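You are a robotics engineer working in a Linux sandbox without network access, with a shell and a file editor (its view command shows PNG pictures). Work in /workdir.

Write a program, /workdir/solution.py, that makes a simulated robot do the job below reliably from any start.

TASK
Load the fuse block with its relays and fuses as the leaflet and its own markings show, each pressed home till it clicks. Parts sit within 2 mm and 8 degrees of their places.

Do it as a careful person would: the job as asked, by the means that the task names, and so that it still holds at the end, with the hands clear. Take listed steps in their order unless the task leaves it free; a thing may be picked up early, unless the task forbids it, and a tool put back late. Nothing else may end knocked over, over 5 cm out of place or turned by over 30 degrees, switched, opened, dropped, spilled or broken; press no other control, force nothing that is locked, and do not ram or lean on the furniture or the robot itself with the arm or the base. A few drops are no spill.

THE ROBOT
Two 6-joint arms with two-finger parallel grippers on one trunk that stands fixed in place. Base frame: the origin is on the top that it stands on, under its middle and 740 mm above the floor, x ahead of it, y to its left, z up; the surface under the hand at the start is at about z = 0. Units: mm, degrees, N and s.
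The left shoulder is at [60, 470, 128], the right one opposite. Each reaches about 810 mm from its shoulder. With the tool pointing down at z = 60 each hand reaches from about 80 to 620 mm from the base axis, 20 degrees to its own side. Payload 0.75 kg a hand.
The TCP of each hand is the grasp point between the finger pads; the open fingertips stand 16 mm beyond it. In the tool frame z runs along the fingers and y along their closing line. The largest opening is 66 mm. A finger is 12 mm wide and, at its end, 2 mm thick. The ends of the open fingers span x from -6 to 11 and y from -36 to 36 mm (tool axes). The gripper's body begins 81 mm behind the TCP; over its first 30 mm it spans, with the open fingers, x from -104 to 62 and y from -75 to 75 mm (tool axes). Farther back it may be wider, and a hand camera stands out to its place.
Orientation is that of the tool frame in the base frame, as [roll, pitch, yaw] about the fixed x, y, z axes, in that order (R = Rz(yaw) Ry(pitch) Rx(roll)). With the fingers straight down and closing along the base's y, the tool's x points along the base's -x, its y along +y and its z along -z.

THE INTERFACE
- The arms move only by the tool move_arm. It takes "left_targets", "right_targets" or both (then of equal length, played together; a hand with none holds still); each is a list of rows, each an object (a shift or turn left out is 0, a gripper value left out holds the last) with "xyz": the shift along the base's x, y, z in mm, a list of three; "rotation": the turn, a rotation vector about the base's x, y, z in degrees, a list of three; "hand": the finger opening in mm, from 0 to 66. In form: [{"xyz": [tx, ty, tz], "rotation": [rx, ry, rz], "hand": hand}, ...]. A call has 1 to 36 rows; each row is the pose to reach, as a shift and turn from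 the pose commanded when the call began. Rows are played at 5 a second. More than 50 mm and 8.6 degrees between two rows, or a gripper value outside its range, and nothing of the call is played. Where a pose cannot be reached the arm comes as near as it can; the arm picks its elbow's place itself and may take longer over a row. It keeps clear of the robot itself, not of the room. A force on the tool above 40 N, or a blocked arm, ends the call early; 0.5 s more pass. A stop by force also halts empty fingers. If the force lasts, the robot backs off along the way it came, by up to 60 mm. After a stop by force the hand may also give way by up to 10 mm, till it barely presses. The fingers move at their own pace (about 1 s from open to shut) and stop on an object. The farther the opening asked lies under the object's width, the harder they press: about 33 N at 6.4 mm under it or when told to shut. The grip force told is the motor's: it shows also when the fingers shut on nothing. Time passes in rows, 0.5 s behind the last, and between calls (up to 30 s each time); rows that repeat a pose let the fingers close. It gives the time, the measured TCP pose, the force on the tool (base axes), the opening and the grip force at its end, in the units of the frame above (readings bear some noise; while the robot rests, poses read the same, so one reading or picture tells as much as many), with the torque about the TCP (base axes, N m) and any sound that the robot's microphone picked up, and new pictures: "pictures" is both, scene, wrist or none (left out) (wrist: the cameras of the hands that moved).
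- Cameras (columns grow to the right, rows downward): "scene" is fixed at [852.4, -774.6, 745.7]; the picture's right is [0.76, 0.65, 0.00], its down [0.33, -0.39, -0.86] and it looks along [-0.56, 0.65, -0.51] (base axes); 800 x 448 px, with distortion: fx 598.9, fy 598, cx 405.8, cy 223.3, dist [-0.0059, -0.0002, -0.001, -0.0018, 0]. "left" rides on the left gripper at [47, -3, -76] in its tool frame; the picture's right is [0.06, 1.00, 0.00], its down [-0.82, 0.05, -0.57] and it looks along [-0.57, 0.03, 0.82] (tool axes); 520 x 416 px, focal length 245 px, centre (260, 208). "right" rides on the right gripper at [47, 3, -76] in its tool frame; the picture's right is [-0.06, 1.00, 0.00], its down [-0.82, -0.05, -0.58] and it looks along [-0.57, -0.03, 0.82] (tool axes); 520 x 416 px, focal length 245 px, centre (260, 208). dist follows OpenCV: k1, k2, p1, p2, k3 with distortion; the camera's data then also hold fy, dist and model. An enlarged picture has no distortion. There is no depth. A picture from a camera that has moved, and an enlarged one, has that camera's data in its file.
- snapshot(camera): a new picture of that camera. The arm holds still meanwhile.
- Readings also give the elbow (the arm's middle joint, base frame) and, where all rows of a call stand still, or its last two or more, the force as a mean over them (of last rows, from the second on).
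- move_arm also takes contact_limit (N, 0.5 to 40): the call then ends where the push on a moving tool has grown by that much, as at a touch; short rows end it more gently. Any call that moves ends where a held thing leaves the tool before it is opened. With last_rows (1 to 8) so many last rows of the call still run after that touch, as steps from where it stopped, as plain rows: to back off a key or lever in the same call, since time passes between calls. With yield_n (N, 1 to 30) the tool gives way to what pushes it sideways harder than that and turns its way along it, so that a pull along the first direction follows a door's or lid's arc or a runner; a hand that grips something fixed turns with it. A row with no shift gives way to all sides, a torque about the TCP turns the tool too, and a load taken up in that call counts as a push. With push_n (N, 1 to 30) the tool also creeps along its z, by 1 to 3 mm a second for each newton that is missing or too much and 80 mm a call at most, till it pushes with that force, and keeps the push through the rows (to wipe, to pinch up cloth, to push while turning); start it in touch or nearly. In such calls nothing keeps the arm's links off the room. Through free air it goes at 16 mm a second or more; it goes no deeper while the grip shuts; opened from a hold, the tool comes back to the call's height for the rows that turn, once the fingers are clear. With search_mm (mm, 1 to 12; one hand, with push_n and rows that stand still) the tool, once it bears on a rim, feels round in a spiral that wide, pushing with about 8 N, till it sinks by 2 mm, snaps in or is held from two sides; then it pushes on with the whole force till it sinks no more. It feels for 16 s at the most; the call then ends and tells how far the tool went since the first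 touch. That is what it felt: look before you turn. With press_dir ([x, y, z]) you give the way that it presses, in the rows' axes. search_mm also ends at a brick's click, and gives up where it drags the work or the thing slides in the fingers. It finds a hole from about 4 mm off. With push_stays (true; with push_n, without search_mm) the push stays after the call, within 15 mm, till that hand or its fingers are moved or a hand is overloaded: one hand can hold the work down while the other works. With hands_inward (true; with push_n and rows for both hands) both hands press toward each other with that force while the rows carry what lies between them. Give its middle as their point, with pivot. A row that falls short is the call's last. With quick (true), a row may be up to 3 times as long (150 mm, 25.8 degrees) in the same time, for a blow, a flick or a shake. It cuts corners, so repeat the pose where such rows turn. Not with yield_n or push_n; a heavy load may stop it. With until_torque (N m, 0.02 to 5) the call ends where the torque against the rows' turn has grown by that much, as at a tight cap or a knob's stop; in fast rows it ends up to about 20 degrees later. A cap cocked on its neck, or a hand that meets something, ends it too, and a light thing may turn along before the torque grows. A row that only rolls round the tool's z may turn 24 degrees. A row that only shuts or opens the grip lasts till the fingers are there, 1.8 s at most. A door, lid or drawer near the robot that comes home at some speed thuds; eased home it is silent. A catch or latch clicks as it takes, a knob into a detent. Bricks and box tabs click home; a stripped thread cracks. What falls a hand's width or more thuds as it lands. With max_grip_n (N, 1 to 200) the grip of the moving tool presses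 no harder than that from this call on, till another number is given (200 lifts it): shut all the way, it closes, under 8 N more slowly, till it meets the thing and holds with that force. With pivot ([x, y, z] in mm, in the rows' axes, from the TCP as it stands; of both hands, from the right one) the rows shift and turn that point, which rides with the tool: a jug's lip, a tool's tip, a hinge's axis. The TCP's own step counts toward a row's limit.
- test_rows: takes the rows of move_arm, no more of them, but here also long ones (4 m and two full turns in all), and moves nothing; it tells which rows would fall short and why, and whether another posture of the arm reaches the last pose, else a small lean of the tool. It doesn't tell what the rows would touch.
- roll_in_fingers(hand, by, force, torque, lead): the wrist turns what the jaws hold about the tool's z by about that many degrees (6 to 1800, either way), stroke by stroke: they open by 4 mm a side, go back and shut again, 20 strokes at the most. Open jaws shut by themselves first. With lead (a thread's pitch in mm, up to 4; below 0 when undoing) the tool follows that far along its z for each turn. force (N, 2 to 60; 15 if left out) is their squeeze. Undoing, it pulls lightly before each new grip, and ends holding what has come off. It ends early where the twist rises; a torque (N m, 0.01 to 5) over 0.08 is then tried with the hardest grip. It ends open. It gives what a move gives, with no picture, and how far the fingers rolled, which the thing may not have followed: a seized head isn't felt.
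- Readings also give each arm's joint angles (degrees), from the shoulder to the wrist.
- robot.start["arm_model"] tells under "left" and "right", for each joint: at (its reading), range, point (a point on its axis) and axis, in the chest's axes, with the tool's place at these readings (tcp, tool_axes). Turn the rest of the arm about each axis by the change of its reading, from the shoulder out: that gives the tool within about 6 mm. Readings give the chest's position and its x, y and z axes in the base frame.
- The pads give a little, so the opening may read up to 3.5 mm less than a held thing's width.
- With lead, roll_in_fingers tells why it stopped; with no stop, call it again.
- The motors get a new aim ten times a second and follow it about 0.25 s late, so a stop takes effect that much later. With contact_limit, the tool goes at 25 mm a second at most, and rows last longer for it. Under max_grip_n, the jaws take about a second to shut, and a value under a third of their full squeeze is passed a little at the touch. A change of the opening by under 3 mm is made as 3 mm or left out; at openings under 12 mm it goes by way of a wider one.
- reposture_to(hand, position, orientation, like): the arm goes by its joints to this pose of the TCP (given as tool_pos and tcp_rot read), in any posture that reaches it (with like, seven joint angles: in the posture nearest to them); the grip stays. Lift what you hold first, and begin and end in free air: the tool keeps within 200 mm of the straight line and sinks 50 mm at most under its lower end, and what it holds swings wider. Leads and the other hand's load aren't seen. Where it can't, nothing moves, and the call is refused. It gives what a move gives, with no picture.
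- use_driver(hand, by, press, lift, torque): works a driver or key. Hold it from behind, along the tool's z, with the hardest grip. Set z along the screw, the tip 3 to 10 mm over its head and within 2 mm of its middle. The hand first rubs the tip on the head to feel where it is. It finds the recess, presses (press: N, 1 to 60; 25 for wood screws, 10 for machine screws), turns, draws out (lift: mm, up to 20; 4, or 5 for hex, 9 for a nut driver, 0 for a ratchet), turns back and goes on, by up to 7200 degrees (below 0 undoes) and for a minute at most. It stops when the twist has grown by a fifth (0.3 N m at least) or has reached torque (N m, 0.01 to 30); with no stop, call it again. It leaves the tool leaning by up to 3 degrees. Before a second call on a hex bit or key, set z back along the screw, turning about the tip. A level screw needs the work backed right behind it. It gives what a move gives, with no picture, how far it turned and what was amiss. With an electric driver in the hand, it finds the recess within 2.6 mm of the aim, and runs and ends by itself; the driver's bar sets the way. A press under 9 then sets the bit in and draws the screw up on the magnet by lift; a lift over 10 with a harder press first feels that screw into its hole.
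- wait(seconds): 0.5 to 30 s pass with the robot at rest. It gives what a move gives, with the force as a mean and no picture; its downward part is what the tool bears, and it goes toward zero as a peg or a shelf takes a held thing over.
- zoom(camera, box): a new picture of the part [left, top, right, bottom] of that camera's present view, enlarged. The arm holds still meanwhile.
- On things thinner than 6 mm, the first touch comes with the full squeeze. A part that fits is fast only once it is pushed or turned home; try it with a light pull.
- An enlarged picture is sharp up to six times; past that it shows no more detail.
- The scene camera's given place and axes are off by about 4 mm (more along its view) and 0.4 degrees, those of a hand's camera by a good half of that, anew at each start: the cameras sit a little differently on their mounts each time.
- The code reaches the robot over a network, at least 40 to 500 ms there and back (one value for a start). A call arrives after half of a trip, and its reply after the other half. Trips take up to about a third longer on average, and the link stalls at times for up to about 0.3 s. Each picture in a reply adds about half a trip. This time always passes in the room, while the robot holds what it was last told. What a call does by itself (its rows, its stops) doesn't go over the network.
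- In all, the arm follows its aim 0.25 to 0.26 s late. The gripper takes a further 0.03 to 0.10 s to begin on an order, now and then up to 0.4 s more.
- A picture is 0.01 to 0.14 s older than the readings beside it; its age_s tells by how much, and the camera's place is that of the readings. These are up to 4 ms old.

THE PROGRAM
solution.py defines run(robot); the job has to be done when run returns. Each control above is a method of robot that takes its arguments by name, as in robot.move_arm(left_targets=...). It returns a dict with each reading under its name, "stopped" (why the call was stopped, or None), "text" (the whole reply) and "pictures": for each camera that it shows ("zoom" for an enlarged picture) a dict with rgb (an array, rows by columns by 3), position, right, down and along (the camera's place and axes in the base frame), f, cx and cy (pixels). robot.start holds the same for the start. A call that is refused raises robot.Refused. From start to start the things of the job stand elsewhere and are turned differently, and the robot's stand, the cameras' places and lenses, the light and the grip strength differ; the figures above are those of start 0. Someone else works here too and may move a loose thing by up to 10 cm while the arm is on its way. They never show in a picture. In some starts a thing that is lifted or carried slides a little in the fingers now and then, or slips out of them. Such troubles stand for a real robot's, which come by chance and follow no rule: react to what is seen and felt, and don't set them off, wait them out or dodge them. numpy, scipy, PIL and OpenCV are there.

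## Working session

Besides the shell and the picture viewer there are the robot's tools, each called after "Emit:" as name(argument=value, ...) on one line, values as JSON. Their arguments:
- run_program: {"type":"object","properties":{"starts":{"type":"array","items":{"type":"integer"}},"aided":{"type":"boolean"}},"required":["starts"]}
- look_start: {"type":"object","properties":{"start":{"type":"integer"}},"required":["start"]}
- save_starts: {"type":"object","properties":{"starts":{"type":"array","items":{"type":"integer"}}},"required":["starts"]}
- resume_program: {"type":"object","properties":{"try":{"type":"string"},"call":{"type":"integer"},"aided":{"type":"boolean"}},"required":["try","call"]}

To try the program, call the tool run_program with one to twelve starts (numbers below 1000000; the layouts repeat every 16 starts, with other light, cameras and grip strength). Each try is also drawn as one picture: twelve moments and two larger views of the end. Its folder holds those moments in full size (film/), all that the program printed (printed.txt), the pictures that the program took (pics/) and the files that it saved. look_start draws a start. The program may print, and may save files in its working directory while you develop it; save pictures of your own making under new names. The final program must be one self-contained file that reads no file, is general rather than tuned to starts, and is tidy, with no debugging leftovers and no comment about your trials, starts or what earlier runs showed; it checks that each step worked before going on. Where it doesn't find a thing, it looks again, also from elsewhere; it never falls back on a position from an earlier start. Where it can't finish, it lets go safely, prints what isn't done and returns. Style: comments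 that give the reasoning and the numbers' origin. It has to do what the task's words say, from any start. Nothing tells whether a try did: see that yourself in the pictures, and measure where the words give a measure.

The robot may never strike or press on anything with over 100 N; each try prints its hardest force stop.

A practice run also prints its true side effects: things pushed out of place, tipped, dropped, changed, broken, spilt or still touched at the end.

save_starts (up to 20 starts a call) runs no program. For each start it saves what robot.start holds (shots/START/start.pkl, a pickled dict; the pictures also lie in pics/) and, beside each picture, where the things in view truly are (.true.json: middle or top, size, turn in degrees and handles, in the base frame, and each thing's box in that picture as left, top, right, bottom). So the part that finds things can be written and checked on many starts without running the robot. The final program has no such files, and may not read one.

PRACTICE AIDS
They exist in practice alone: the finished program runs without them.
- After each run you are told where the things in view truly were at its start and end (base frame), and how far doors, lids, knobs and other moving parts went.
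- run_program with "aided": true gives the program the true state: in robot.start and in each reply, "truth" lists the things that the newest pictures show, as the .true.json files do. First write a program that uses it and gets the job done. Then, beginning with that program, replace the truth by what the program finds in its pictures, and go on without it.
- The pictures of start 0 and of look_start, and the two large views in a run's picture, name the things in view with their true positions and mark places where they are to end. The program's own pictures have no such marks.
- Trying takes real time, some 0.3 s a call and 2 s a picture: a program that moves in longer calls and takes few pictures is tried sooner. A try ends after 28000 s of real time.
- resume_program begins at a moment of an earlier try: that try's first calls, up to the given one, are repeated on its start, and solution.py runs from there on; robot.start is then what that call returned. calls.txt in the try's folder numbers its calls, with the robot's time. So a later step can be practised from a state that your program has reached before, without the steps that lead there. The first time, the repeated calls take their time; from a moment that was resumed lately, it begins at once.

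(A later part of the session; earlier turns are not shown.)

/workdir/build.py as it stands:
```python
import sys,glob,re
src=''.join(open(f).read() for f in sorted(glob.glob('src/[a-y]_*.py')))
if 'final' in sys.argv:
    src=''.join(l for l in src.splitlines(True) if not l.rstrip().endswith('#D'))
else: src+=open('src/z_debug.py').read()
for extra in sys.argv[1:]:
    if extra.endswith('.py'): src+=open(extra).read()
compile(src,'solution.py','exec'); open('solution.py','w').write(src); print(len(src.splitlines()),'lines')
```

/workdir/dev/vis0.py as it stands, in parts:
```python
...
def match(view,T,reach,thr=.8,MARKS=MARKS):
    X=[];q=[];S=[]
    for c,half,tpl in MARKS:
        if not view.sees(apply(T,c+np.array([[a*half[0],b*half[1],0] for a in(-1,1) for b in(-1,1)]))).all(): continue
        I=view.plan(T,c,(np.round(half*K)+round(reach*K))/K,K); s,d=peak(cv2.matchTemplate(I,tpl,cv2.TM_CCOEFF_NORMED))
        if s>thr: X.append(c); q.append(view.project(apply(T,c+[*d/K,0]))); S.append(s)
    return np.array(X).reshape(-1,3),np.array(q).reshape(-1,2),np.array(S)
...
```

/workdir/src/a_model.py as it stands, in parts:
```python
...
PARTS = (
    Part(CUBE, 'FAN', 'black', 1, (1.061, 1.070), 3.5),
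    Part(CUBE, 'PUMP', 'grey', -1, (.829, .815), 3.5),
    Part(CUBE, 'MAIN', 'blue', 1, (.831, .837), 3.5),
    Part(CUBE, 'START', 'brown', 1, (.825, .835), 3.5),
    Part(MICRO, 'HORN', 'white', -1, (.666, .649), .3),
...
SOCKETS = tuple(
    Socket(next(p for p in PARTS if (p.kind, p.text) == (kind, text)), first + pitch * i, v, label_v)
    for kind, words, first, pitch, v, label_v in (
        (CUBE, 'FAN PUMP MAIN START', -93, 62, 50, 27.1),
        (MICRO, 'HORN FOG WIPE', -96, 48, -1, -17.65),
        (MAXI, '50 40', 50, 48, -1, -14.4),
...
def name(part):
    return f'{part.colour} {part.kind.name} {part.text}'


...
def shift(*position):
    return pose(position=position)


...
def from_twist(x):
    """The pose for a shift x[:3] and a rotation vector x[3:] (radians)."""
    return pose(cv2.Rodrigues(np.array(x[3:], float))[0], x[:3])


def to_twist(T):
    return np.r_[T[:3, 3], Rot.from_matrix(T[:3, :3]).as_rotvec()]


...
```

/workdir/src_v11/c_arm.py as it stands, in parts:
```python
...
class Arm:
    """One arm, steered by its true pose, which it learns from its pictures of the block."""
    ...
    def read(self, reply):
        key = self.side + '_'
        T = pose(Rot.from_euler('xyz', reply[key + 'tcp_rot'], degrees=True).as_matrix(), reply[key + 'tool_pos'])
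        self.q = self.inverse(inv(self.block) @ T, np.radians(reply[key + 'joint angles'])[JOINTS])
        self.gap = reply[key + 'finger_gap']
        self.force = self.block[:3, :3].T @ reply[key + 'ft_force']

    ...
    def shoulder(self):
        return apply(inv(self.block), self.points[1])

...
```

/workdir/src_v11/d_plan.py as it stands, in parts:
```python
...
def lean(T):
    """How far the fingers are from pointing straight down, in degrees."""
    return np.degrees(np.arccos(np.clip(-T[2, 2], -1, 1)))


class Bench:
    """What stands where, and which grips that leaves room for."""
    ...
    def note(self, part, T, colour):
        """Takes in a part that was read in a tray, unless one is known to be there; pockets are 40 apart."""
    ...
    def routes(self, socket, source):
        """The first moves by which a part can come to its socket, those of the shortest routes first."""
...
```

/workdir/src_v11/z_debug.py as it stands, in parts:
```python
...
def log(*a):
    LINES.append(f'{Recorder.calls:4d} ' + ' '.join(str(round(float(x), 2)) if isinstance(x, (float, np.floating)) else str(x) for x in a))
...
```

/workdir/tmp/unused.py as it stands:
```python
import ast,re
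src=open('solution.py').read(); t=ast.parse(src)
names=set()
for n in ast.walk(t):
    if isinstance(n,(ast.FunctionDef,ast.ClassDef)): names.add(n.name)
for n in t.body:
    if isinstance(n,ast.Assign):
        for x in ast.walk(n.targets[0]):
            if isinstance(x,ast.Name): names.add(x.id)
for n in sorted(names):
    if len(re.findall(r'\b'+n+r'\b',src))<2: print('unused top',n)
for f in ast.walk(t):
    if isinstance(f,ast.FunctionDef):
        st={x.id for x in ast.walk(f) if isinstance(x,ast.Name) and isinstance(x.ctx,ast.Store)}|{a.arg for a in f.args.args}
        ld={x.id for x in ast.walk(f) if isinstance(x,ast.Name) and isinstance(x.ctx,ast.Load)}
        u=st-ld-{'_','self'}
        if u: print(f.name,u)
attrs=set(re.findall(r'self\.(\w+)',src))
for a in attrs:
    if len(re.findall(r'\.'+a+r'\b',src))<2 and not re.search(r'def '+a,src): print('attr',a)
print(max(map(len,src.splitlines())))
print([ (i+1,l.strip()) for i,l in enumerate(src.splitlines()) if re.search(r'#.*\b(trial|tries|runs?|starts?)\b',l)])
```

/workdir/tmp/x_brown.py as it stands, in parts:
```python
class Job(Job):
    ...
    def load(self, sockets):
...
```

Emit:
run_program(starts=[97,259,257,244,251,204,210,220], aided=true)

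```text
start 97: the program ran to its end; ended at 210 s after 117 calls; force stops 0; side effects: none; picture: runs/061_start97/film.png
truly, at the start (base frame, mm): grey cube relay middle [68.0, -257.0, 22.0], turned 87.0 degrees; blue cube relay middle [120.0, -206.0, 22.0], turned 87.0 degrees; brown cube relay middle [70.0, -203.0, 22.0], turned 87.0 degrees; white micro relay middle [170.0, -208.0, 22.0], turned 87.0 degrees; green micro relay middle [217.0, -265.0, 22.0], turned 87.0 degrees; black micro relay middle [167.0, -262.0, 22.0], turned 87.0 degrees; red maxi fuse middle [130.0, 241.0, 20.0], turned 87.0 degrees; orange maxi fuse middle [90.0, 243.0, 20.0], turned 87.0 degrees; yellow maxi fuse middle [133.0, 294.0, 20.0], turned 87.0 degrees; blue maxi fuse middle [93.0, 297.0, 20.0], turned 87.0 degrees; pink cartridge fuse middle [210.0, 236.0, 24.0], turned 87.0 degrees; green cartridge fuse middle [170.0, 238.0, 24.0], turned 87.0 degrees; blue cartridge fuse middle [249.0, 234.0, 24.0], turned 87.0 degrees; red cartridge fuse middle [173.0, 292.0, 24.0], turned 87.0 degrees; yellow cartridge fuse middle [252.0, 288.0, 24.0], turned 87.0 degrees; pink cartridge fuse middle [212.0, 290.0, 24.0], turned 87.0 degrees
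truly, at the end (base frame, mm): black cube relay middle [117.0, -260.0, 22.0], turned 87.0 degrees; grey cube relay middle [68.0, -257.0, 22.0], turned 87.0 degrees; blue cube relay middle [120.0, -206.0, 22.0], turned 87.0 degrees; brown cube relay middle [108.0, 111.0, 55.0], turned 87.0 degrees; white micro relay middle [170.0, -208.0, 22.0], turned 87.0 degrees; green micro relay middle [217.0, -265.0, 22.0], turned 87.0 degrees; black micro relay middle [167.0, -262.0, 22.0], turned 87.0 degrees; yellow maxi fuse middle [133.0, 294.0, 20.0], turned 87.0 degrees; blue maxi fuse middle [93.0, 297.0, 20.0], turned 87.0 degrees; pink cartridge fuse middle [210.0, 236.0, 24.0], turned 87.0 degrees; blue cartridge fuse middle [249.0, 234.0, 24.0], turned 87.0 degrees; red cartridge fuse middle [173.0, 292.0, 24.0], turned 87.0 degrees; yellow cartridge fuse middle [252.0, 288.0, 24.0], turned 87.0 degrees; pink cartridge fuse middle [212.0, 290.0, 24.0], turned 87.0 degrees
OUTCOME True

start 259: the program ran to its end; ended at 382 s after 166 calls; force stops 0; side effects: none; picture: runs/061_start259/film.png
truly, at the start (base frame, mm): black cube relay middle [113.0, -300.0, 22.0], turned 85.0 degrees; grey cube relay middle [63.0, -296.0, 22.0], turned 85.0 degrees; blue cube relay middle [117.0, -247.0, 22.0], turned 85.0 degrees; brown cube relay middle [67.0, -242.0, 22.0], turned 85.0 degrees; white micro relay middle [167.0, -251.0, 22.0], turned 85.0 degrees; green micro relay middle [212.0, -309.0, 22.0], turned 85.0 degrees; black micro relay middle [162.0, -305.0, 22.0], turned 85.0 degrees; red maxi fuse middle [139.0, 199.0, 20.0], turned 85.0 degrees; orange maxi fuse middle [99.0, 202.0, 20.0], turned 85.0 degrees; yellow maxi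 fuse middle [143.0, 253.0, 20.0], turned 85.0 degrees; blue maxi fuse middle [103.0, 256.0, 20.0], turned 85.0 degrees; pink cartridge fuse middle [218.0, 193.0, 24.0], turned 85.0 degrees; green cartridge fuse middle [179.0, 196.0, 24.0], turned 85.0 degrees; blue cartridge fuse middle [258.0, 189.0, 24.0], turned 85.0 degrees; red cartridge fuse middle [183.0, 250.0, 24.0], turned 85.0 degrees; yellow cartridge fuse middle [263.0, 243.0, 24.0], turned 85.0 degrees
truly, at the end (base frame, mm): black cube relay middle [113.0, -300.0, 22.0], turned 85.0 degrees; grey cube relay middle [63.0, -296.0, 22.0], turned 85.0 degrees; blue cube relay middle [117.0, -247.0, 22.0], turned 85.0 degrees; brown cube relay middle [114.0, 71.0, 55.0], turned 85.0 degrees; white micro relay middle [167.0, -251.0, 22.0], turned 85.0 degrees; green micro relay middle [212.0, -309.0, 22.0], turned 85.0 degrees; black micro relay middle [162.0, -305.0, 22.0], turned 85.0 degrees; red maxi fuse middle [139.0, 199.0, 20.0], turned 85.0 degrees; orange maxi fuse middle [99.0, 202.0, 20.0], turned 85.0 degrees; yellow maxi fuse middle [143.0, 253.0, 20.0], turned 85.0 degrees; blue maxi fuse middle [103.0, 256.0, 20.0], turned 85.0 degrees; pink cartridge fuse middle [218.0, 193.0, 24.0], turned 85.0 degrees; green cartridge fuse middle [179.0, 196.0, 24.0], turned 85.0 degrees; blue cartridge fuse middle [258.0, 189.0, 24.0], turned 85.0 degrees; red cartridge fuse middle [183.0, 250.0, 24.0], turned 85.0 degrees; yellow cartridge fuse middle [263.0, 243.0, 24.0], turned 85.0 degrees
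OUTCOME True

start 257: the program ran to its end; ended at 349 s after 192 calls; force stops 0; side effects: none; picture: runs/061_start257/film.png
truly, at the start (base frame, mm): black cube relay middle [117.0, -260.0, 22.0], turned 87.0 degrees; green micro relay middle [217.0, -265.0, 22.0], turned 87.0 degrees; black micro relay middle [167.0, -262.0, 22.0], turned 87.0 degrees; red maxi fuse middle [130.0, 241.0, 20.0], turned 87.0 degrees; orange maxi fuse middle [90.0, 243.0, 20.0], turned 87.0 degrees; yellow maxi fuse middle [133.0, 294.0, 20.0], turned 87.0 degrees; blue maxi fuse middle [93.0, 297.0, 20.0], turned 87.0 degrees; pink cartridge fuse middle [210.0, 236.0, 24.0], turned 87.0 degrees; green cartridge fuse middle [170.0, 238.0, 24.0], turned 87.0 degrees; blue cartridge fuse middle [249.0, 234.0, 24.0], turned 87.0 degrees; red cartridge fuse middle [173.0, 292.0, 24.0], turned 87.0 degrees; yellow cartridge fuse middle [252.0, 288.0, 24.0], turned 87.0 degrees; pink cartridge fuse middle [212.0, 290.0, 24.0], turned 87.0 degrees
truly, at the end (base frame, mm): black cube relay middle [117.0, -260.0, 22.0], turned 87.0 degrees; grey cube relay middle [68.0, -257.0, 22.0], turned 87.0 degrees; blue cube relay middle [120.0, -206.0, 22.0], turned 87.0 degrees; brown cube relay middle [109.0, 111.0, 55.0], turned 86.0 degrees; white micro relay middle [170.0, -208.0, 22.0], turned 87.0 degrees; green micro relay middle [217.0, -265.0, 22.0], turned 87.0 degrees; black micro relay middle [167.0, -262.0, 22.0], turned 87.0 degrees; yellow maxi fuse middle [133.0, 294.0, 20.0], turned 87.0 degrees; blue maxi fuse middle [93.0, 297.0, 20.0], turned 87.0 degrees; pink cartridge fuse middle [210.0, 236.0, 24.0], turned 87.0 degrees; green cartridge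 fuse middle [170.0, 238.0, 24.0], turned 87.0 degrees; blue cartridge fuse middle [249.0, 234.0, 24.0], turned 87.0 degrees; red cartridge fuse middle [173.0, 292.0, 24.0], turned 87.0 degrees; yellow cartridge fuse middle [252.0, 288.0, 24.0], turned 87.0 degrees; pink cartridge fuse middle [212.0, 290.0, 24.0], turned 87.0 degrees
OUTCOME True

start 244: the program ran to its end; ended at 704 s after 231 calls; force stops 0; side effects: none; picture: runs/061_start244/film.png
truly, at the start (base frame, mm): black cube relay middle [205.0, 229.0, 22.0], turned -83.0 degrees; grey cube relay middle [255.0, 234.0, 22.0], turned -83.0 degrees; blue cube relay middle [211.0, 175.0, 22.0], turned -83.0 degrees; brown cube relay middle [261.0, 181.0, 22.0], turned -83.0 degrees; white micro relay middle [162.0, 169.0, 22.0], turned -83.0 degrees; green micro relay middle [106.0, 217.0, 22.0], turned -83.0 degrees; black micro relay middle [155.0, 223.0, 22.0], turned -83.0 degrees; red maxi fuse middle [277.0, -267.0, 20.0], turned -83.0 degrees; orange maxi fuse middle [317.0, -262.0, 20.0], turned -83.0 degrees; yellow maxi fuse middle [283.0, -320.0, 20.0], turned -83.0 degrees; blue maxi fuse middle [323.0, -316.0, 20.0], turned -83.0 degrees; pink cartridge fuse middle [197.0, -276.0, 24.0], turned -83.0 degrees; green cartridge fuse middle [237.0, -271.0, 24.0], turned -83.0 degrees; blue cartridge fuse middle [158.0, -280.0, 24.0], turned -83.0 degrees; red cartridge fuse middle [243.0, -325.0, 24.0], turned -83.0 degrees; yellow cartridge fuse middle [164.0, -334.0, 24.0], turned -83.0 degrees
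truly, at the end (base frame, mm): black cube relay middle [205.0, 229.0, 22.0], turned -83.0 degrees; grey cube relay middle [255.0, 234.0, 22.0], turned -83.0 degrees; blue cube relay middle [211.0, 175.0, 22.0], turned -83.0 degrees; brown cube relay middle [287.0, 357.0, 14.0], turned -83.0 degrees; white micro relay middle [162.0, 169.0, 22.0], turned -83.0 degrees; green micro relay middle [106.0, 217.0, 22.0], turned -83.0 degrees; black micro relay middle [155.0, 223.0, 22.0], turned -83.0 degrees; red maxi fuse middle [277.0, -267.0, 20.0], turned -83.0 degrees; orange maxi fuse middle [317.0, -262.0, 20.0], turned -83.0 degrees; yellow maxi fuse middle [283.0, -320.0, 20.0], turned -83.0 degrees; blue maxi fuse middle [323.0, -316.0, 20.0], turned -83.0 degrees; pink cartridge fuse middle [197.0, -276.0, 24.0], turned -83.0 degrees; green cartridge fuse middle [237.0, -271.0, 24.0], turned -83.0 degrees; blue cartridge fuse middle [158.0, -280.0, 24.0], turned -83.0 degrees; red cartridge fuse middle [243.0, -325.0, 24.0], turned -83.0 degrees; yellow cartridge fuse middle [164.0, -334.0, 24.0], turned -83.0 degrees
OUTCOME False

start 251: the program ran to its end; ended at 337 s after 166 calls; force stops 0; side effects: none; picture: runs/061_start251/film.png
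truly, at the start (base frame, mm): black cube relay middle [200.0, 247.0, 22.0], turned -84.0 degrees; grey cube relay middle [249.0, 252.0, 22.0], turned -84.0 degrees; blue cube relay middle [205.0, 193.0, 22.0], turned -84.0 degrees; brown cube relay middle [255.0, 198.0, 22.0], turned -84.0 degrees; white micro relay middle [155.0, 188.0, 22.0], turned -84.0 degrees; green micro relay middle [100.0, 237.0, 22.0], turned -84.0 degrees; black micro relay middle [150.0, 242.0, 22.0], turned -84.0 degrees; red maxi fuse middle [264.0, -249.0, 20.0], turned -84.0 degrees; orange maxi fuse middle [303.0, -245.0, 20.0], turned -84.0 degrees; yellow maxi fuse middle [269.0, -303.0, 20.0], turned -84.0 degrees; blue maxi fuse middle [309.0, -299.0, 20.0], turned -84.0 degrees; pink cartridge fuse middle [184.0, -257.0, 24.0], turned -84.0 degrees; green cartridge fuse middle [224.0, -253.0, 24.0], turned -84.0 degrees; blue cartridge fuse middle [144.0, -261.0, 24.0], turned -84.0 degrees; red cartridge fuse middle [229.0, -307.0, 24.0], turned -84.0 degrees; yellow cartridge fuse middle [149.0, -315.0, 24.0], turned -84.0 degrees
truly, at the end (base frame, mm): black cube relay middle [200.0, 247.0, 22.0], turned -84.0 degrees; grey cube relay middle [249.0, 252.0, 22.0], turned -84.0 degrees; blue cube relay middle [205.0, 193.0, 22.0], turned -84.0 degrees; brown cube relay middle [265.0, -118.0, 55.0], turned -85.0 degrees; white micro relay middle [155.0, 188.0, 22.0], turned -84.0 degrees; green micro relay middle [100.0, 237.0, 22.0], turned -84.0 degrees; black micro relay middle [150.0, 242.0, 22.0], turned -84.0 degrees; red maxi fuse middle [264.0, -249.0, 20.0], turned -84.0 degrees; orange maxi fuse middle [303.0, -245.0, 20.0], turned -84.0 degrees; yellow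 maxi fuse middle [269.0, -303.0, 20.0], turned -84.0 degrees; blue maxi fuse middle [309.0, -299.0, 20.0], turned -84.0 degrees; pink cartridge fuse middle [184.0, -257.0, 24.0], turned -84.0 degrees; green cartridge fuse middle [224.0, -253.0, 24.0], turned -84.0 degrees; blue cartridge fuse middle [144.0, -261.0, 24.0], turned -84.0 degrees; red cartridge fuse middle [229.0, -307.0, 24.0], turned -84.0 degrees; yellow cartridge fuse middle [149.0, -315.0, 24.0], turned -84.0 degrees
OUTCOME True

start 204: the program ran to its end; ended at 210 s after 118 calls; force stops 0; side effects: none; picture: runs/061_start204/film.png
truly, at the start (base frame, mm): black cube relay middle [196.0, 228.0, 22.0], turned -88.0 degrees; grey cube relay middle [246.0, 230.0, 22.0], turned -88.0 degrees; blue cube relay middle [198.0, 174.0, 22.0], turned -88.0 degrees; brown cube relay middle [248.0, 176.0, 22.0], turned -88.0 degrees; white micro relay middle [148.0, 172.0, 22.0], turned -88.0 degrees; green micro relay middle [96.0, 224.0, 22.0], turned -88.0 degrees; black micro relay middle [146.0, 226.0, 22.0], turned -88.0 degrees; red maxi fuse middle [232.0, -271.0, 20.0], turned -88.0 degrees; orange maxi fuse middle [272.0, -269.0, 20.0], turned -88.0 degrees; yellow maxi fuse middle [234.0, -325.0, 20.0], turned -88.0 degrees; blue maxi fuse middle [274.0, -323.0, 20.0], turned -88.0 degrees; pink cartridge fuse middle [152.0, -274.0, 24.0], turned -88.0 degrees; green cartridge fuse middle [192.0, -273.0, 24.0], turned -88.0 degrees; blue cartridge fuse middle [112.0, -276.0, 24.0], turned -88.0 degrees; red cartridge fuse middle [194.0, -326.0, 24.0], turned -88.0 degrees; yellow cartridge fuse middle [114.0, -330.0, 24.0], turned -88.0 degrees
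truly, at the end (base frame, mm): black cube relay middle [196.0, 228.0, 22.0], turned -88.0 degrees; grey cube relay middle [246.0, 230.0, 22.0], turned -88.0 degrees; blue cube relay middle [198.0, 174.0, 22.0], turned -88.0 degrees; brown cube relay middle [240.0, -140.0, 55.0], turned -87.0 degrees; white micro relay middle [148.0, 172.0, 22.0], turned -88.0 degrees; green micro relay middle [96.0, 224.0, 22.0], turned -88.0 degrees; black micro relay middle [146.0, 226.0, 22.0], turned -88.0 degrees; red maxi fuse middle [232.0, -271.0, 20.0], turned -88.0 degrees; orange maxi fuse middle [272.0, -269.0, 20.0], turned -88.0 degrees; yellow maxi fuse middle [234.0, -325.0, 20.0], turned -88.0 degrees; blue maxi fuse middle [274.0, -323.0, 20.0], turned -88.0 degrees; pink cartridge fuse middle [152.0, -274.0, 24.0], turned -88.0 degrees; green cartridge fuse middle [192.0, -273.0, 24.0], turned -88.0 degrees; blue cartridge fuse middle [112.0, -276.0, 24.0], turned -88.0 degrees; red cartridge fuse middle [194.0, -326.0, 24.0], turned -88.0 degrees; yellow cartridge fuse middle [114.0, -330.0, 24.0], turned -88.0 degrees
OUTCOME True

start 210: the program ran to its end; ended at 518 s after 250 calls; force stops 0; side effects: none; picture: runs/061_start210/film.png
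truly, at the start (base frame, mm): black cube relay middle [202.0, 227.0, 22.0], turned -89.0 degrees; grey cube relay middle [252.0, 228.0, 22.0], turned -89.0 degrees; blue cube relay middle [203.0, 173.0, 22.0], turned -89.0 degrees; brown cube relay middle [253.0, 174.0, 22.0], turned -89.0 degrees; white micro relay middle [153.0, 172.0, 22.0], turned -89.0 degrees; green micro relay middle [102.0, 226.0, 22.0], turned -89.0 degrees; black micro relay middle [152.0, 226.0, 22.0], turned -89.0 degrees; red maxi fuse middle [224.0, -273.0, 20.0], turned -89.0 degrees; orange maxi fuse middle [264.0, -272.0, 20.0], turned -89.0 degrees; yellow maxi fuse middle [225.0, -327.0, 20.0], turned -89.0 degrees; blue maxi fuse middle [265.0, -326.0, 20.0], turned -89.0 degrees; pink cartridge fuse middle [144.0, -274.0, 24.0], turned -89.0 degrees; green cartridge fuse middle [184.0, -273.0, 24.0], turned -89.0 degrees; blue cartridge fuse middle [104.0, -274.0, 24.0], turned -89.0 degrees; red cartridge fuse middle [185.0, -327.0, 24.0], turned -89.0 degrees; yellow cartridge fuse middle [105.0, -328.0, 24.0], turned -89.0 degrees
truly, at the end (base frame, mm): black cube relay middle [202.0, 227.0, 22.0], turned -89.0 degrees; grey cube relay middle [252.0, 228.0, 22.0], turned -89.0 degrees; blue cube relay middle [203.0, 173.0, 22.0], turned -89.0 degrees; brown cube relay middle [236.0, -142.0, 55.0], turned -89.0 degrees; white micro relay middle [153.0, 172.0, 22.0], turned -89.0 degrees; green micro relay middle [102.0, 226.0, 22.0], turned -89.0 degrees; black micro relay middle [152.0, 226.0, 22.0], turned -89.0 degrees; red maxi fuse middle [224.0, -273.0, 20.0], turned -89.0 degrees; orange maxi fuse middle [264.0, -272.0, 20.0], turned -89.0 degrees; yellow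 maxi fuse middle [225.0, -327.0, 20.0], turned -89.0 degrees; blue maxi fuse middle [265.0, -326.0, 20.0], turned -89.0 degrees; pink cartridge fuse middle [144.0, -274.0, 24.0], turned -89.0 degrees; green cartridge fuse middle [184.0, -273.0, 24.0], turned -89.0 degrees; blue cartridge fuse middle [104.0, -274.0, 24.0], turned -89.0 degrees; red cartridge fuse middle [185.0, -327.0, 24.0], turned -89.0 degrees; yellow cartridge fuse middle [105.0, -328.0, 24.0], turned -89.0 degrees
OUTCOME True

start 220: the program ran to its end; ended at 440 s after 204 calls; force stops 0; side effects: none; picture: runs/061_start220/film.png
truly, at the start (base frame, mm): black cube relay middle [196.0, 228.0, 22.0], turned -88.0 degrees; grey cube relay middle [246.0, 230.0, 22.0], turned -88.0 degrees; blue cube relay middle [198.0, 174.0, 22.0], turned -88.0 degrees; brown cube relay middle [248.0, 176.0, 22.0], turned -88.0 degrees; white micro relay middle [148.0, 172.0, 22.0], turned -88.0 degrees; green micro relay middle [96.0, 224.0, 22.0], turned -88.0 degrees; black micro relay middle [146.0, 226.0, 22.0], turned -88.0 degrees; red maxi fuse middle [231.0, -271.0, 20.0], turned -88.0 degrees; orange maxi fuse middle [271.0, -269.0, 20.0], turned -88.0 degrees; yellow maxi fuse middle [234.0, -325.0, 20.0], turned -88.0 degrees; blue maxi fuse middle [274.0, -323.0, 20.0], turned -88.0 degrees; pink cartridge fuse middle [152.0, -274.0, 24.0], turned -88.0 degrees; green cartridge fuse middle [191.0, -273.0, 24.0], turned -88.0 degrees; blue cartridge fuse middle [112.0, -276.0, 24.0], turned -88.0 degrees; red cartridge fuse middle [194.0, -327.0, 24.0], turned -88.0 degrees; yellow cartridge fuse middle [114.0, -330.0, 24.0], turned -88.0 degrees
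truly, at the end (base frame, mm): black cube relay middle [196.0, 228.0, 22.0], turned -88.0 degrees; grey cube relay middle [246.0, 230.0, 22.0], turned -88.0 degrees; blue cube relay middle [198.0, 174.0, 22.0], turned -88.0 degrees; brown cube relay middle [240.0, -140.0, 55.0], turned -88.0 degrees; white micro relay middle [148.0, 172.0, 22.0], turned -88.0 degrees; green micro relay middle [96.0, 224.0, 22.0], turned -88.0 degrees; black micro relay middle [146.0, 226.0, 22.0], turned -88.0 degrees; red maxi fuse middle [231.0, -271.0, 20.0], turned -88.0 degrees; orange maxi fuse middle [271.0, -269.0, 20.0], turned -88.0 degrees; yellow maxi fuse middle [234.0, -325.0, 20.0], turned -88.0 degrees; blue maxi fuse middle [274.0, -323.0, 20.0], turned -88.0 degrees; pink cartridge fuse middle [152.0, -274.0, 24.0], turned -88.0 degrees; green cartridge fuse middle [191.0, -273.0, 24.0], turned -88.0 degrees; blue cartridge fuse middle [112.0, -276.0, 24.0], turned -88.0 degrees; red cartridge fuse middle [194.0, -327.0, 24.0], turned -88.0 degrees; yellow cartridge fuse middle [114.0, -330.0, 24.0], turned -88.0 degrees
OUTCOME True
```

```bash
cd /workdir && for d in runs/061_*; do echo "#### $d"; grep "DROPPED\|outline\|spot\|TROUBLE\|result\|FOUND" $d/log.txt | cut -c1-130 | head -24; done
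```

```text
#### runs/061_start204
  61 DROPPED C brown cube relay START [91.54 49.02] [91.48 44.68 65.9 ] [-87.0, 0, [47.0, 84.0]]
  61 TROUBLE it slipped out of the fingers
  70   outline 0.5 [92.82 48.07 59.  ] [127.28 127.28   0.  ]
  76   FOUND [-0.  0.] [93.89 45.69 85.43] [ 0.    0.   -0.56]
 115   result brown cube relay START clicked True proud 1.65
#### runs/061_start210
  61 DROPPED B brown cube relay START [-137.52   62.34] [-175.01   70.81   21.31] [75.0, 115, [0.0, 41.0]]
  61 TROUBLE it slipped out of the fingers
  68   outline 0.0 [-137.12   59.12   20.  ] [180.   0.   0.]
  96   spot 0.38 [-172.84   74.83   10.  ]
 103   outline 0.8 [-172.44   72.52   14.  ] [75.73 58.11 58.11]
 145   spot 0.42 [-379.21  184.13   10.  ]
 147   outline 0.94 [-384.07  181.07   14.  ] [69.28 69.28 69.28]
 153   FOUND [-2.12 -0.47] [-371.07  181.3    14.  ] [-0.8 90.   0.8]
 248   result brown cube relay START clicked True proud 1.08
#### runs/061_start220
  60 DROPPED B brown cube relay START [-93.89  63.58] [-264.24  119.36   13.67] [171.0, 90, [0.0, 28.0]]
  60 TROUBLE it slipped out of the fingers
  64   outline 0.23 [-125.24   93.57   14.  ] [89.75  7.85  7.85]
  92   spot 0.4 [-264.12  129.67   10.  ]
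  99   outline 0.88 [-276.17  124.48   14.  ] [73.72 61.86 61.86]
 105   FOUND [-6.9  -0.96] [-288.91  127.04   14.  ] [ 63.54 -77.56 -77.56]
 202   result brown cube relay START clicked True proud 0.41
#### runs/061_start244
  60 DROPPED B brown cube relay START [76.86 50.92] [-84.69 103.48  13.44] [-27.0, 90, [0.0, 28.0]]
  60 TROUBLE it slipped out of the fingers
  69   outline 0.12 [102.4   70.75  60.  ] [71.57 65.59 65.59]
  92   spot 0.37 [-101.23  106.77   10.  ]
  99   outline 0.9 [-87.18 105.7   14.  ] [ 33.83 107.28 107.28]
 105   FOUND [0.14 0.69] [-94.64  95.05  14.  ] [ 42.89 -82.39  42.89]
 132 TROUBLE no arm can take it where it lies
 134 TROUBLE no arm can take it where it lies
 136 TROUBLE no arm can take it where it lies
 208   spot 0.28 [-407.14  127.14   10.  ]
 215   outline 0.94 [-400.22  120.49   14.  ] [69.28 69.28 69.28]
 219   FOUND [-0.03 -0.9 ] [-413.22  120.49   14.  ] [ -0.01 -90.    -0.01]
 219 TROUBLE no arm can take it where it lies
 221 TROUBLE no arm can take it where it lies
 223 TROUBLE no arm can take it where it lies
 225 TROUBLE no arm can take it where it lies
 227 TROUBLE no arm can take it where it lies
#### runs/061_start251
  61 DROPPED C brown cube relay START [93.36 49.58] [87.08 25.9  59.56] [-93.0, 85, [44.0, 75.0]]
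  61 TROUBLE it slipped out of the fingers
  71   outline 0.76 [84.84 18.79 47.  ] [137.89 115.7    0.  ]
  89   FOUND [-0.  0.] [86.18  5.04 61.54] [89.78 -7.38 -7.38]
 164   result brown cube relay START clicked True proud 0.88
#### runs/061_start257
  60 DROPPED B brown cube relay START [-137.27   68.94] [-129.59  206.78   13.79] [-12.0, 90, [0.0, 28.0]]
  60 TROUBLE it slipped out of the fingers
  67   outline 0.28 [-159.67   92.74   14.  ] [  5.45 124.72 124.72]
  76   FOUND [-0. -0.] [-137.21  193.38   14.  ] [ 77.16  63.83 -77.16]
 190   result brown cube relay START clicked True proud 0.93
#### runs/061_start259
  62 DROPPED C brown cube relay START [88.88 50.49] [60.09 30.17 47.98] [-159.0, 90, [34.0, 62.0]]
  62 TROUBLE it slipped out of the fingers
  71   outline 0.77 [63.31 22.6  47.  ] [147.45 103.24   0.  ]
  89   FOUND [-0. -0.] [59.56 10.91 48.  ] [ 51.8  -78.77  51.8 ]
 164   result brown cube relay START clicked True proud 1.13
#### runs/061_start97
  61 DROPPED C brown cube relay START [90.76 52.06] [90.26 47.16 66.21] [87.0, 0, [47.0, 84.0]]
  61 TROUBLE it slipped out of the fingers
  70   outline 0.47 [94.37 50.2  60.  ] [ 0. 90.  0.]
  79   FOUND [-0.  0.] [91.38 47.98 85.15] [-0.   -0.   -0.28]
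 115   result brown cube relay START clicked True proud 1.23
```

```bash
cd /workdir && grep -v "deck\|held\|hover\|  part\|stock\|press" runs/061_start244/log.txt | cut -c1-400 | sed -n 8,60p; cat > tmp/p244.py <<'E'
import pickle,sys,numpy as np,cv2,time
from itertools import islice
exec(''.join(open(f'src/{n}.py').read() for n in ('a_model','b_vision','c_arm','d_plan')))
np.set_printoptions(precision=1,suppress=True,linewidth=200)
L=pickle.load(open('runs/061_start244/log.pkl','rb'))
class R: start=L[0]['r']
block=[k for k in L if k['kind']=='block'][0]['block']
arms=[Arm(R,'left'),Arm(R,'right')]
for a in arms: a.block=block; print(a.shoulder())
b=Bench(arms); sock=SOCKETS[3]
import re
for l in open('runs/061_start244/log.txt'):
    m=re.match(r'\s*\d+ stock (.*?) \[(.*?)\]',l)
    if m: b.note(next(p for p in PARTS if name(p)==m[1]),shift(*map(float,m[2].split())),(0,0,0))
b.loose.pop(sock)
src=from_twist(np.r_[-413.22,120.49,14,np.radians([0,-90,0])])
t=time.time()
for w in islice(b.routes(sock,src),30):
    T=src@w.grip; print(w.arm.side,round(lean(T)),round(lean(w.goal@w.grip)),T[:3,0],to_twist(w.goal)*[1,1,1,57.3,57.3,57.3],round(time.time()-t,1))
print(time.time()-t)
print([(k['call'],k['kind']) for k in L if 128<k.get('call',0)<138])
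E
python tmp/p244.py
```

```text
  60 TROUBLE it slipped out of the fingers
  62 SEARCH brown cube relay START [ 75.91  51.06 123.65]
  69   outline 0.12 [102.4   70.75  60.  ] [71.57 65.59 65.59]
  72   read at [75.91 51.06 58.  ] 0 [212.61  50.08 179.41] [ 104.5  -111.11  -34.89]
  75   read at [75.91 51.06 58.  ] 0.29 [96.17 14.77 59.87] [  11.46    4.52 -176.21]
  78   read at [75.91 51.06 58.  ] 0.33 [73.07 15.85 59.94] [-69.43 -98.72 129.45]
  81   read at [75.91 51.06 58.  ] 0 [-60.2  52.4 179.2] [109.56 103.91  33.2 ]
  92   spot 0.37 [-101.23  106.77   10.  ]
  99   outline 0.9 [-87.18 105.7   14.  ] [ 33.83 107.28 107.28]
 102   read at [-87.18 105.7   14.  ] 0.94 [-93.88  95.24  13.32] [ 43.12 -81.87  42.45]
 105   read at [-87.18 105.7   14.  ] 0.92 [-94.98  93.98  14.6 ] [ 42.93 -82.14  42.8 ]
 105   FOUND [0.14 0.69] [-94.64  95.05  14.  ] [ 42.89 -82.39  42.89]
 107 == brown cube relay START left lean 16.0 goal [-413.    120.     14.      0.     -1.57    0.  ]
 110   grip miss [-0.83  1.07 34.54]
 112   grip miss [-0.25 -0.56 22.11]
 113   move miss [2.4  4.43 9.57] [ 0.39  0.81  0.51 -0.07 -0.14 -0.11] [1 1 1 0 0 1]
 115   grip miss [2.45 4.49 6.29]
 117   grip miss [ 0.95  0.23 25.98]
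 118   move miss [1.62 5.38 8.92] [ 0.39  0.9   0.12  0.51  0.35 -0.45] [1 1 1 0 0 1]
 120   grip miss [1.53 5.36 5.47]
 132 TROUBLE no arm can take it where it lies
 134 TROUBLE no arm can take it where it lies
 136 TROUBLE no arm can take it where it lies
 138 SEARCH brown cube relay START None
 206   !  ["right hand out of reach, approached as far as the arm can: row 5 (row 5: the arm would meet the robot's body; short by 9.0 mm and 1.0 degrees)"] [-1.25 -0.36  0.5 ] 66.0
 207   move miss [-36.81  -0.56   2.21] [-6.72 -5.62  1.43 -1.73  8.41 -7.64] [0 0 1 0 1 0]
 208   spot 0.28 [-407.14  127.14   10.  ]
 215   outline 0.94 [-400.22  120.49   14.  ] [69.28 69.28 69.28]
 217   read at [-400.22  120.49   14.  ] 0.94 [-411.19  121.57   15.26] [  0.29 -90.11  -0.5 ]
 219   read at [-400.22  120.49   14.  ] 0.94 [-413.22  121.39   14.05] [  0.33 -89.59  -0.35]
 219   FOUND [-0.03 -0.9 ] [-413.22  120.49   14.  ] [ -0.01 -90.    -0.01]
 219 TROUBLE no arm can take it where it lies
 221 TROUBLE no arm can take it where it lies
 223 TROUBLE no arm can take it where it lies
 225 TROUBLE no arm can take it where it lies
 227 TROUBLE no arm can take it where it lies
[-531.3  -98.8  128. ]
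[ 402.3 -208.3  128. ]
46.45470714569092
[(129, 'move_arm'), (130, 'reposture_to'), (131, 'move_arm'), (132, 'move_arm'), (132, 'move'), (133, 'snapshot'), (134, 'snapshot'), (135, 'snapshot'), (136, 'snapshot'), (137, 'snapshot')]
```

```bash
cd /workdir && sed -i 's/^b.loose.pop(sock)$/b.loose.pop(sock)\nfor s in SOCKETS[:3]: b.loose.pop(s); b.done.add(s)/; s/islice(b.routes(sock,src),30)/islice(b.routes(sock,src),6)/' tmp/p244.py && python tmp/p244.py
```

```text
[-531.3  -98.8  128. ]
[ 402.3 -208.3  128. ]
left 44 46 [ 0.7 -0.   0.7] [-277.3   22.5   40.2    0.     0.     0. ] 1.2
left 42 48 [ 0.7 -0.   0.7] [-277.3   22.5   40.2    0.     0.     0. ] 1.3
left 50 40 [-0.6  0.  -0.8] [-277.3   22.5   40.2    0.     0.     0. ] 1.4
left 40 50 [ 0.8 -0.   0.6] [-277.3   22.5   40.2    0.     0.     0. ] 1.4
left 52 38 [-0.6  0.  -0.8] [-277.3   22.5   40.2    0.     0.     0. ] 1.5
left 44 46 [ 0.7 -0.   0.7] [-223.3   22.5   40.2   -0.    -0.   -90. ] 3.4
3.4163832664489746
[(129, 'move_arm'), (130, 'reposture_to'), (131, 'move_arm'), (132, 'move_arm'), (132, 'move'), (133, 'snapshot'), (134, 'snapshot'), (135, 'snapshot'), (136, 'snapshot'), (137, 'snapshot')]
```

```bash
cd /workdir && cp -r src src_v12 && python build.py final && cp solution.py final_v12.py && python tmp/unused.py; grep -n "#D\|keep(\|[^.]log(" solution.py; diff final_v11.py final_v12.py
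```

```text
1711 lines
unused top __getattr__
129
[]
134a135,139
> def woody(part):
>     """Whether the bench's wood and the shade in an empty pocket come near its colour."""
>     return part.colour == 'brown'
> 
> 
507c512
< def likeness(rgb, colour):
---
> def likeness(rgb, colour, strict=False):
512c517
<     vivid = np.ptp(wanted)  # gloss and shade dull the vivid ones
---
>     vivid = 0 if strict else np.ptp(wanted)  # gloss and shade dull the vivid ones
517c522
< def spot_colour(view, T, width, colour, middle):
---
> def spot_colour(view, T, width, colour, middle, strict=False):
524c529
<     like = likeness(blur(view.plan(T, middle, half, k, view.rgb), 1), colour)
---
>     like = likeness(blur(view.plan(T, middle, half, k, view.rgb), 1), colour, strict)
536c541
< def match_outline(view, T, kind, colour, floor, by_blades):
---
> def match_outline(view, T, part, colour, floor, by_blades):
539c544
<     k, found, reach = 2, [], 44 if by_blades else 28
---
>     k, kind, found, reach = 2, part.kind, [], 44 if by_blades else 28
548c553
<             body = likeness(blur(view.plan(T @ P, (0, 0, 0), half[:2] + reach, k, view.rgb), 1), colour)
---
>             body = likeness(blur(view.plan(T @ P, (0, 0, 0), half[:2] + reach, k, view.rgb), 1), colour, woody(part))
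1238a1244
>         width, colour = part.kind.size[1], self.bench.colours[part]
1240,1241c1246
<         spots = [spot for z in (10, 30, 50)
<                  for spot in spot_colour(view, T, part.kind.size[1], self.bench.colours[part], (*middle[:2], z))]
---
>         spots = [spot for z in (10, 30, 50) for spot in spot_colour(view, T, width, colour, (*middle[:2], z), woody(part))]
1248c1253,1254
<         if not self.overlook(point, 170):
---
>         # By the leaflet or the trunk there is room only for a look from the block's side.
>         if not any(self.overlook(point - (0, aside * np.sign(point[1]), 0), 170) for aside in (0, 30, 60, 90)):
1253c1259
<             score, P = match_outline(view, T, part.kind, self.bench.colours[part], floor, dull(part) and floor[2] > 10)
---
>             score, P = match_outline(view, T, part, self.bench.colours[part], floor, dull(part) and floor[2] > 10)
```

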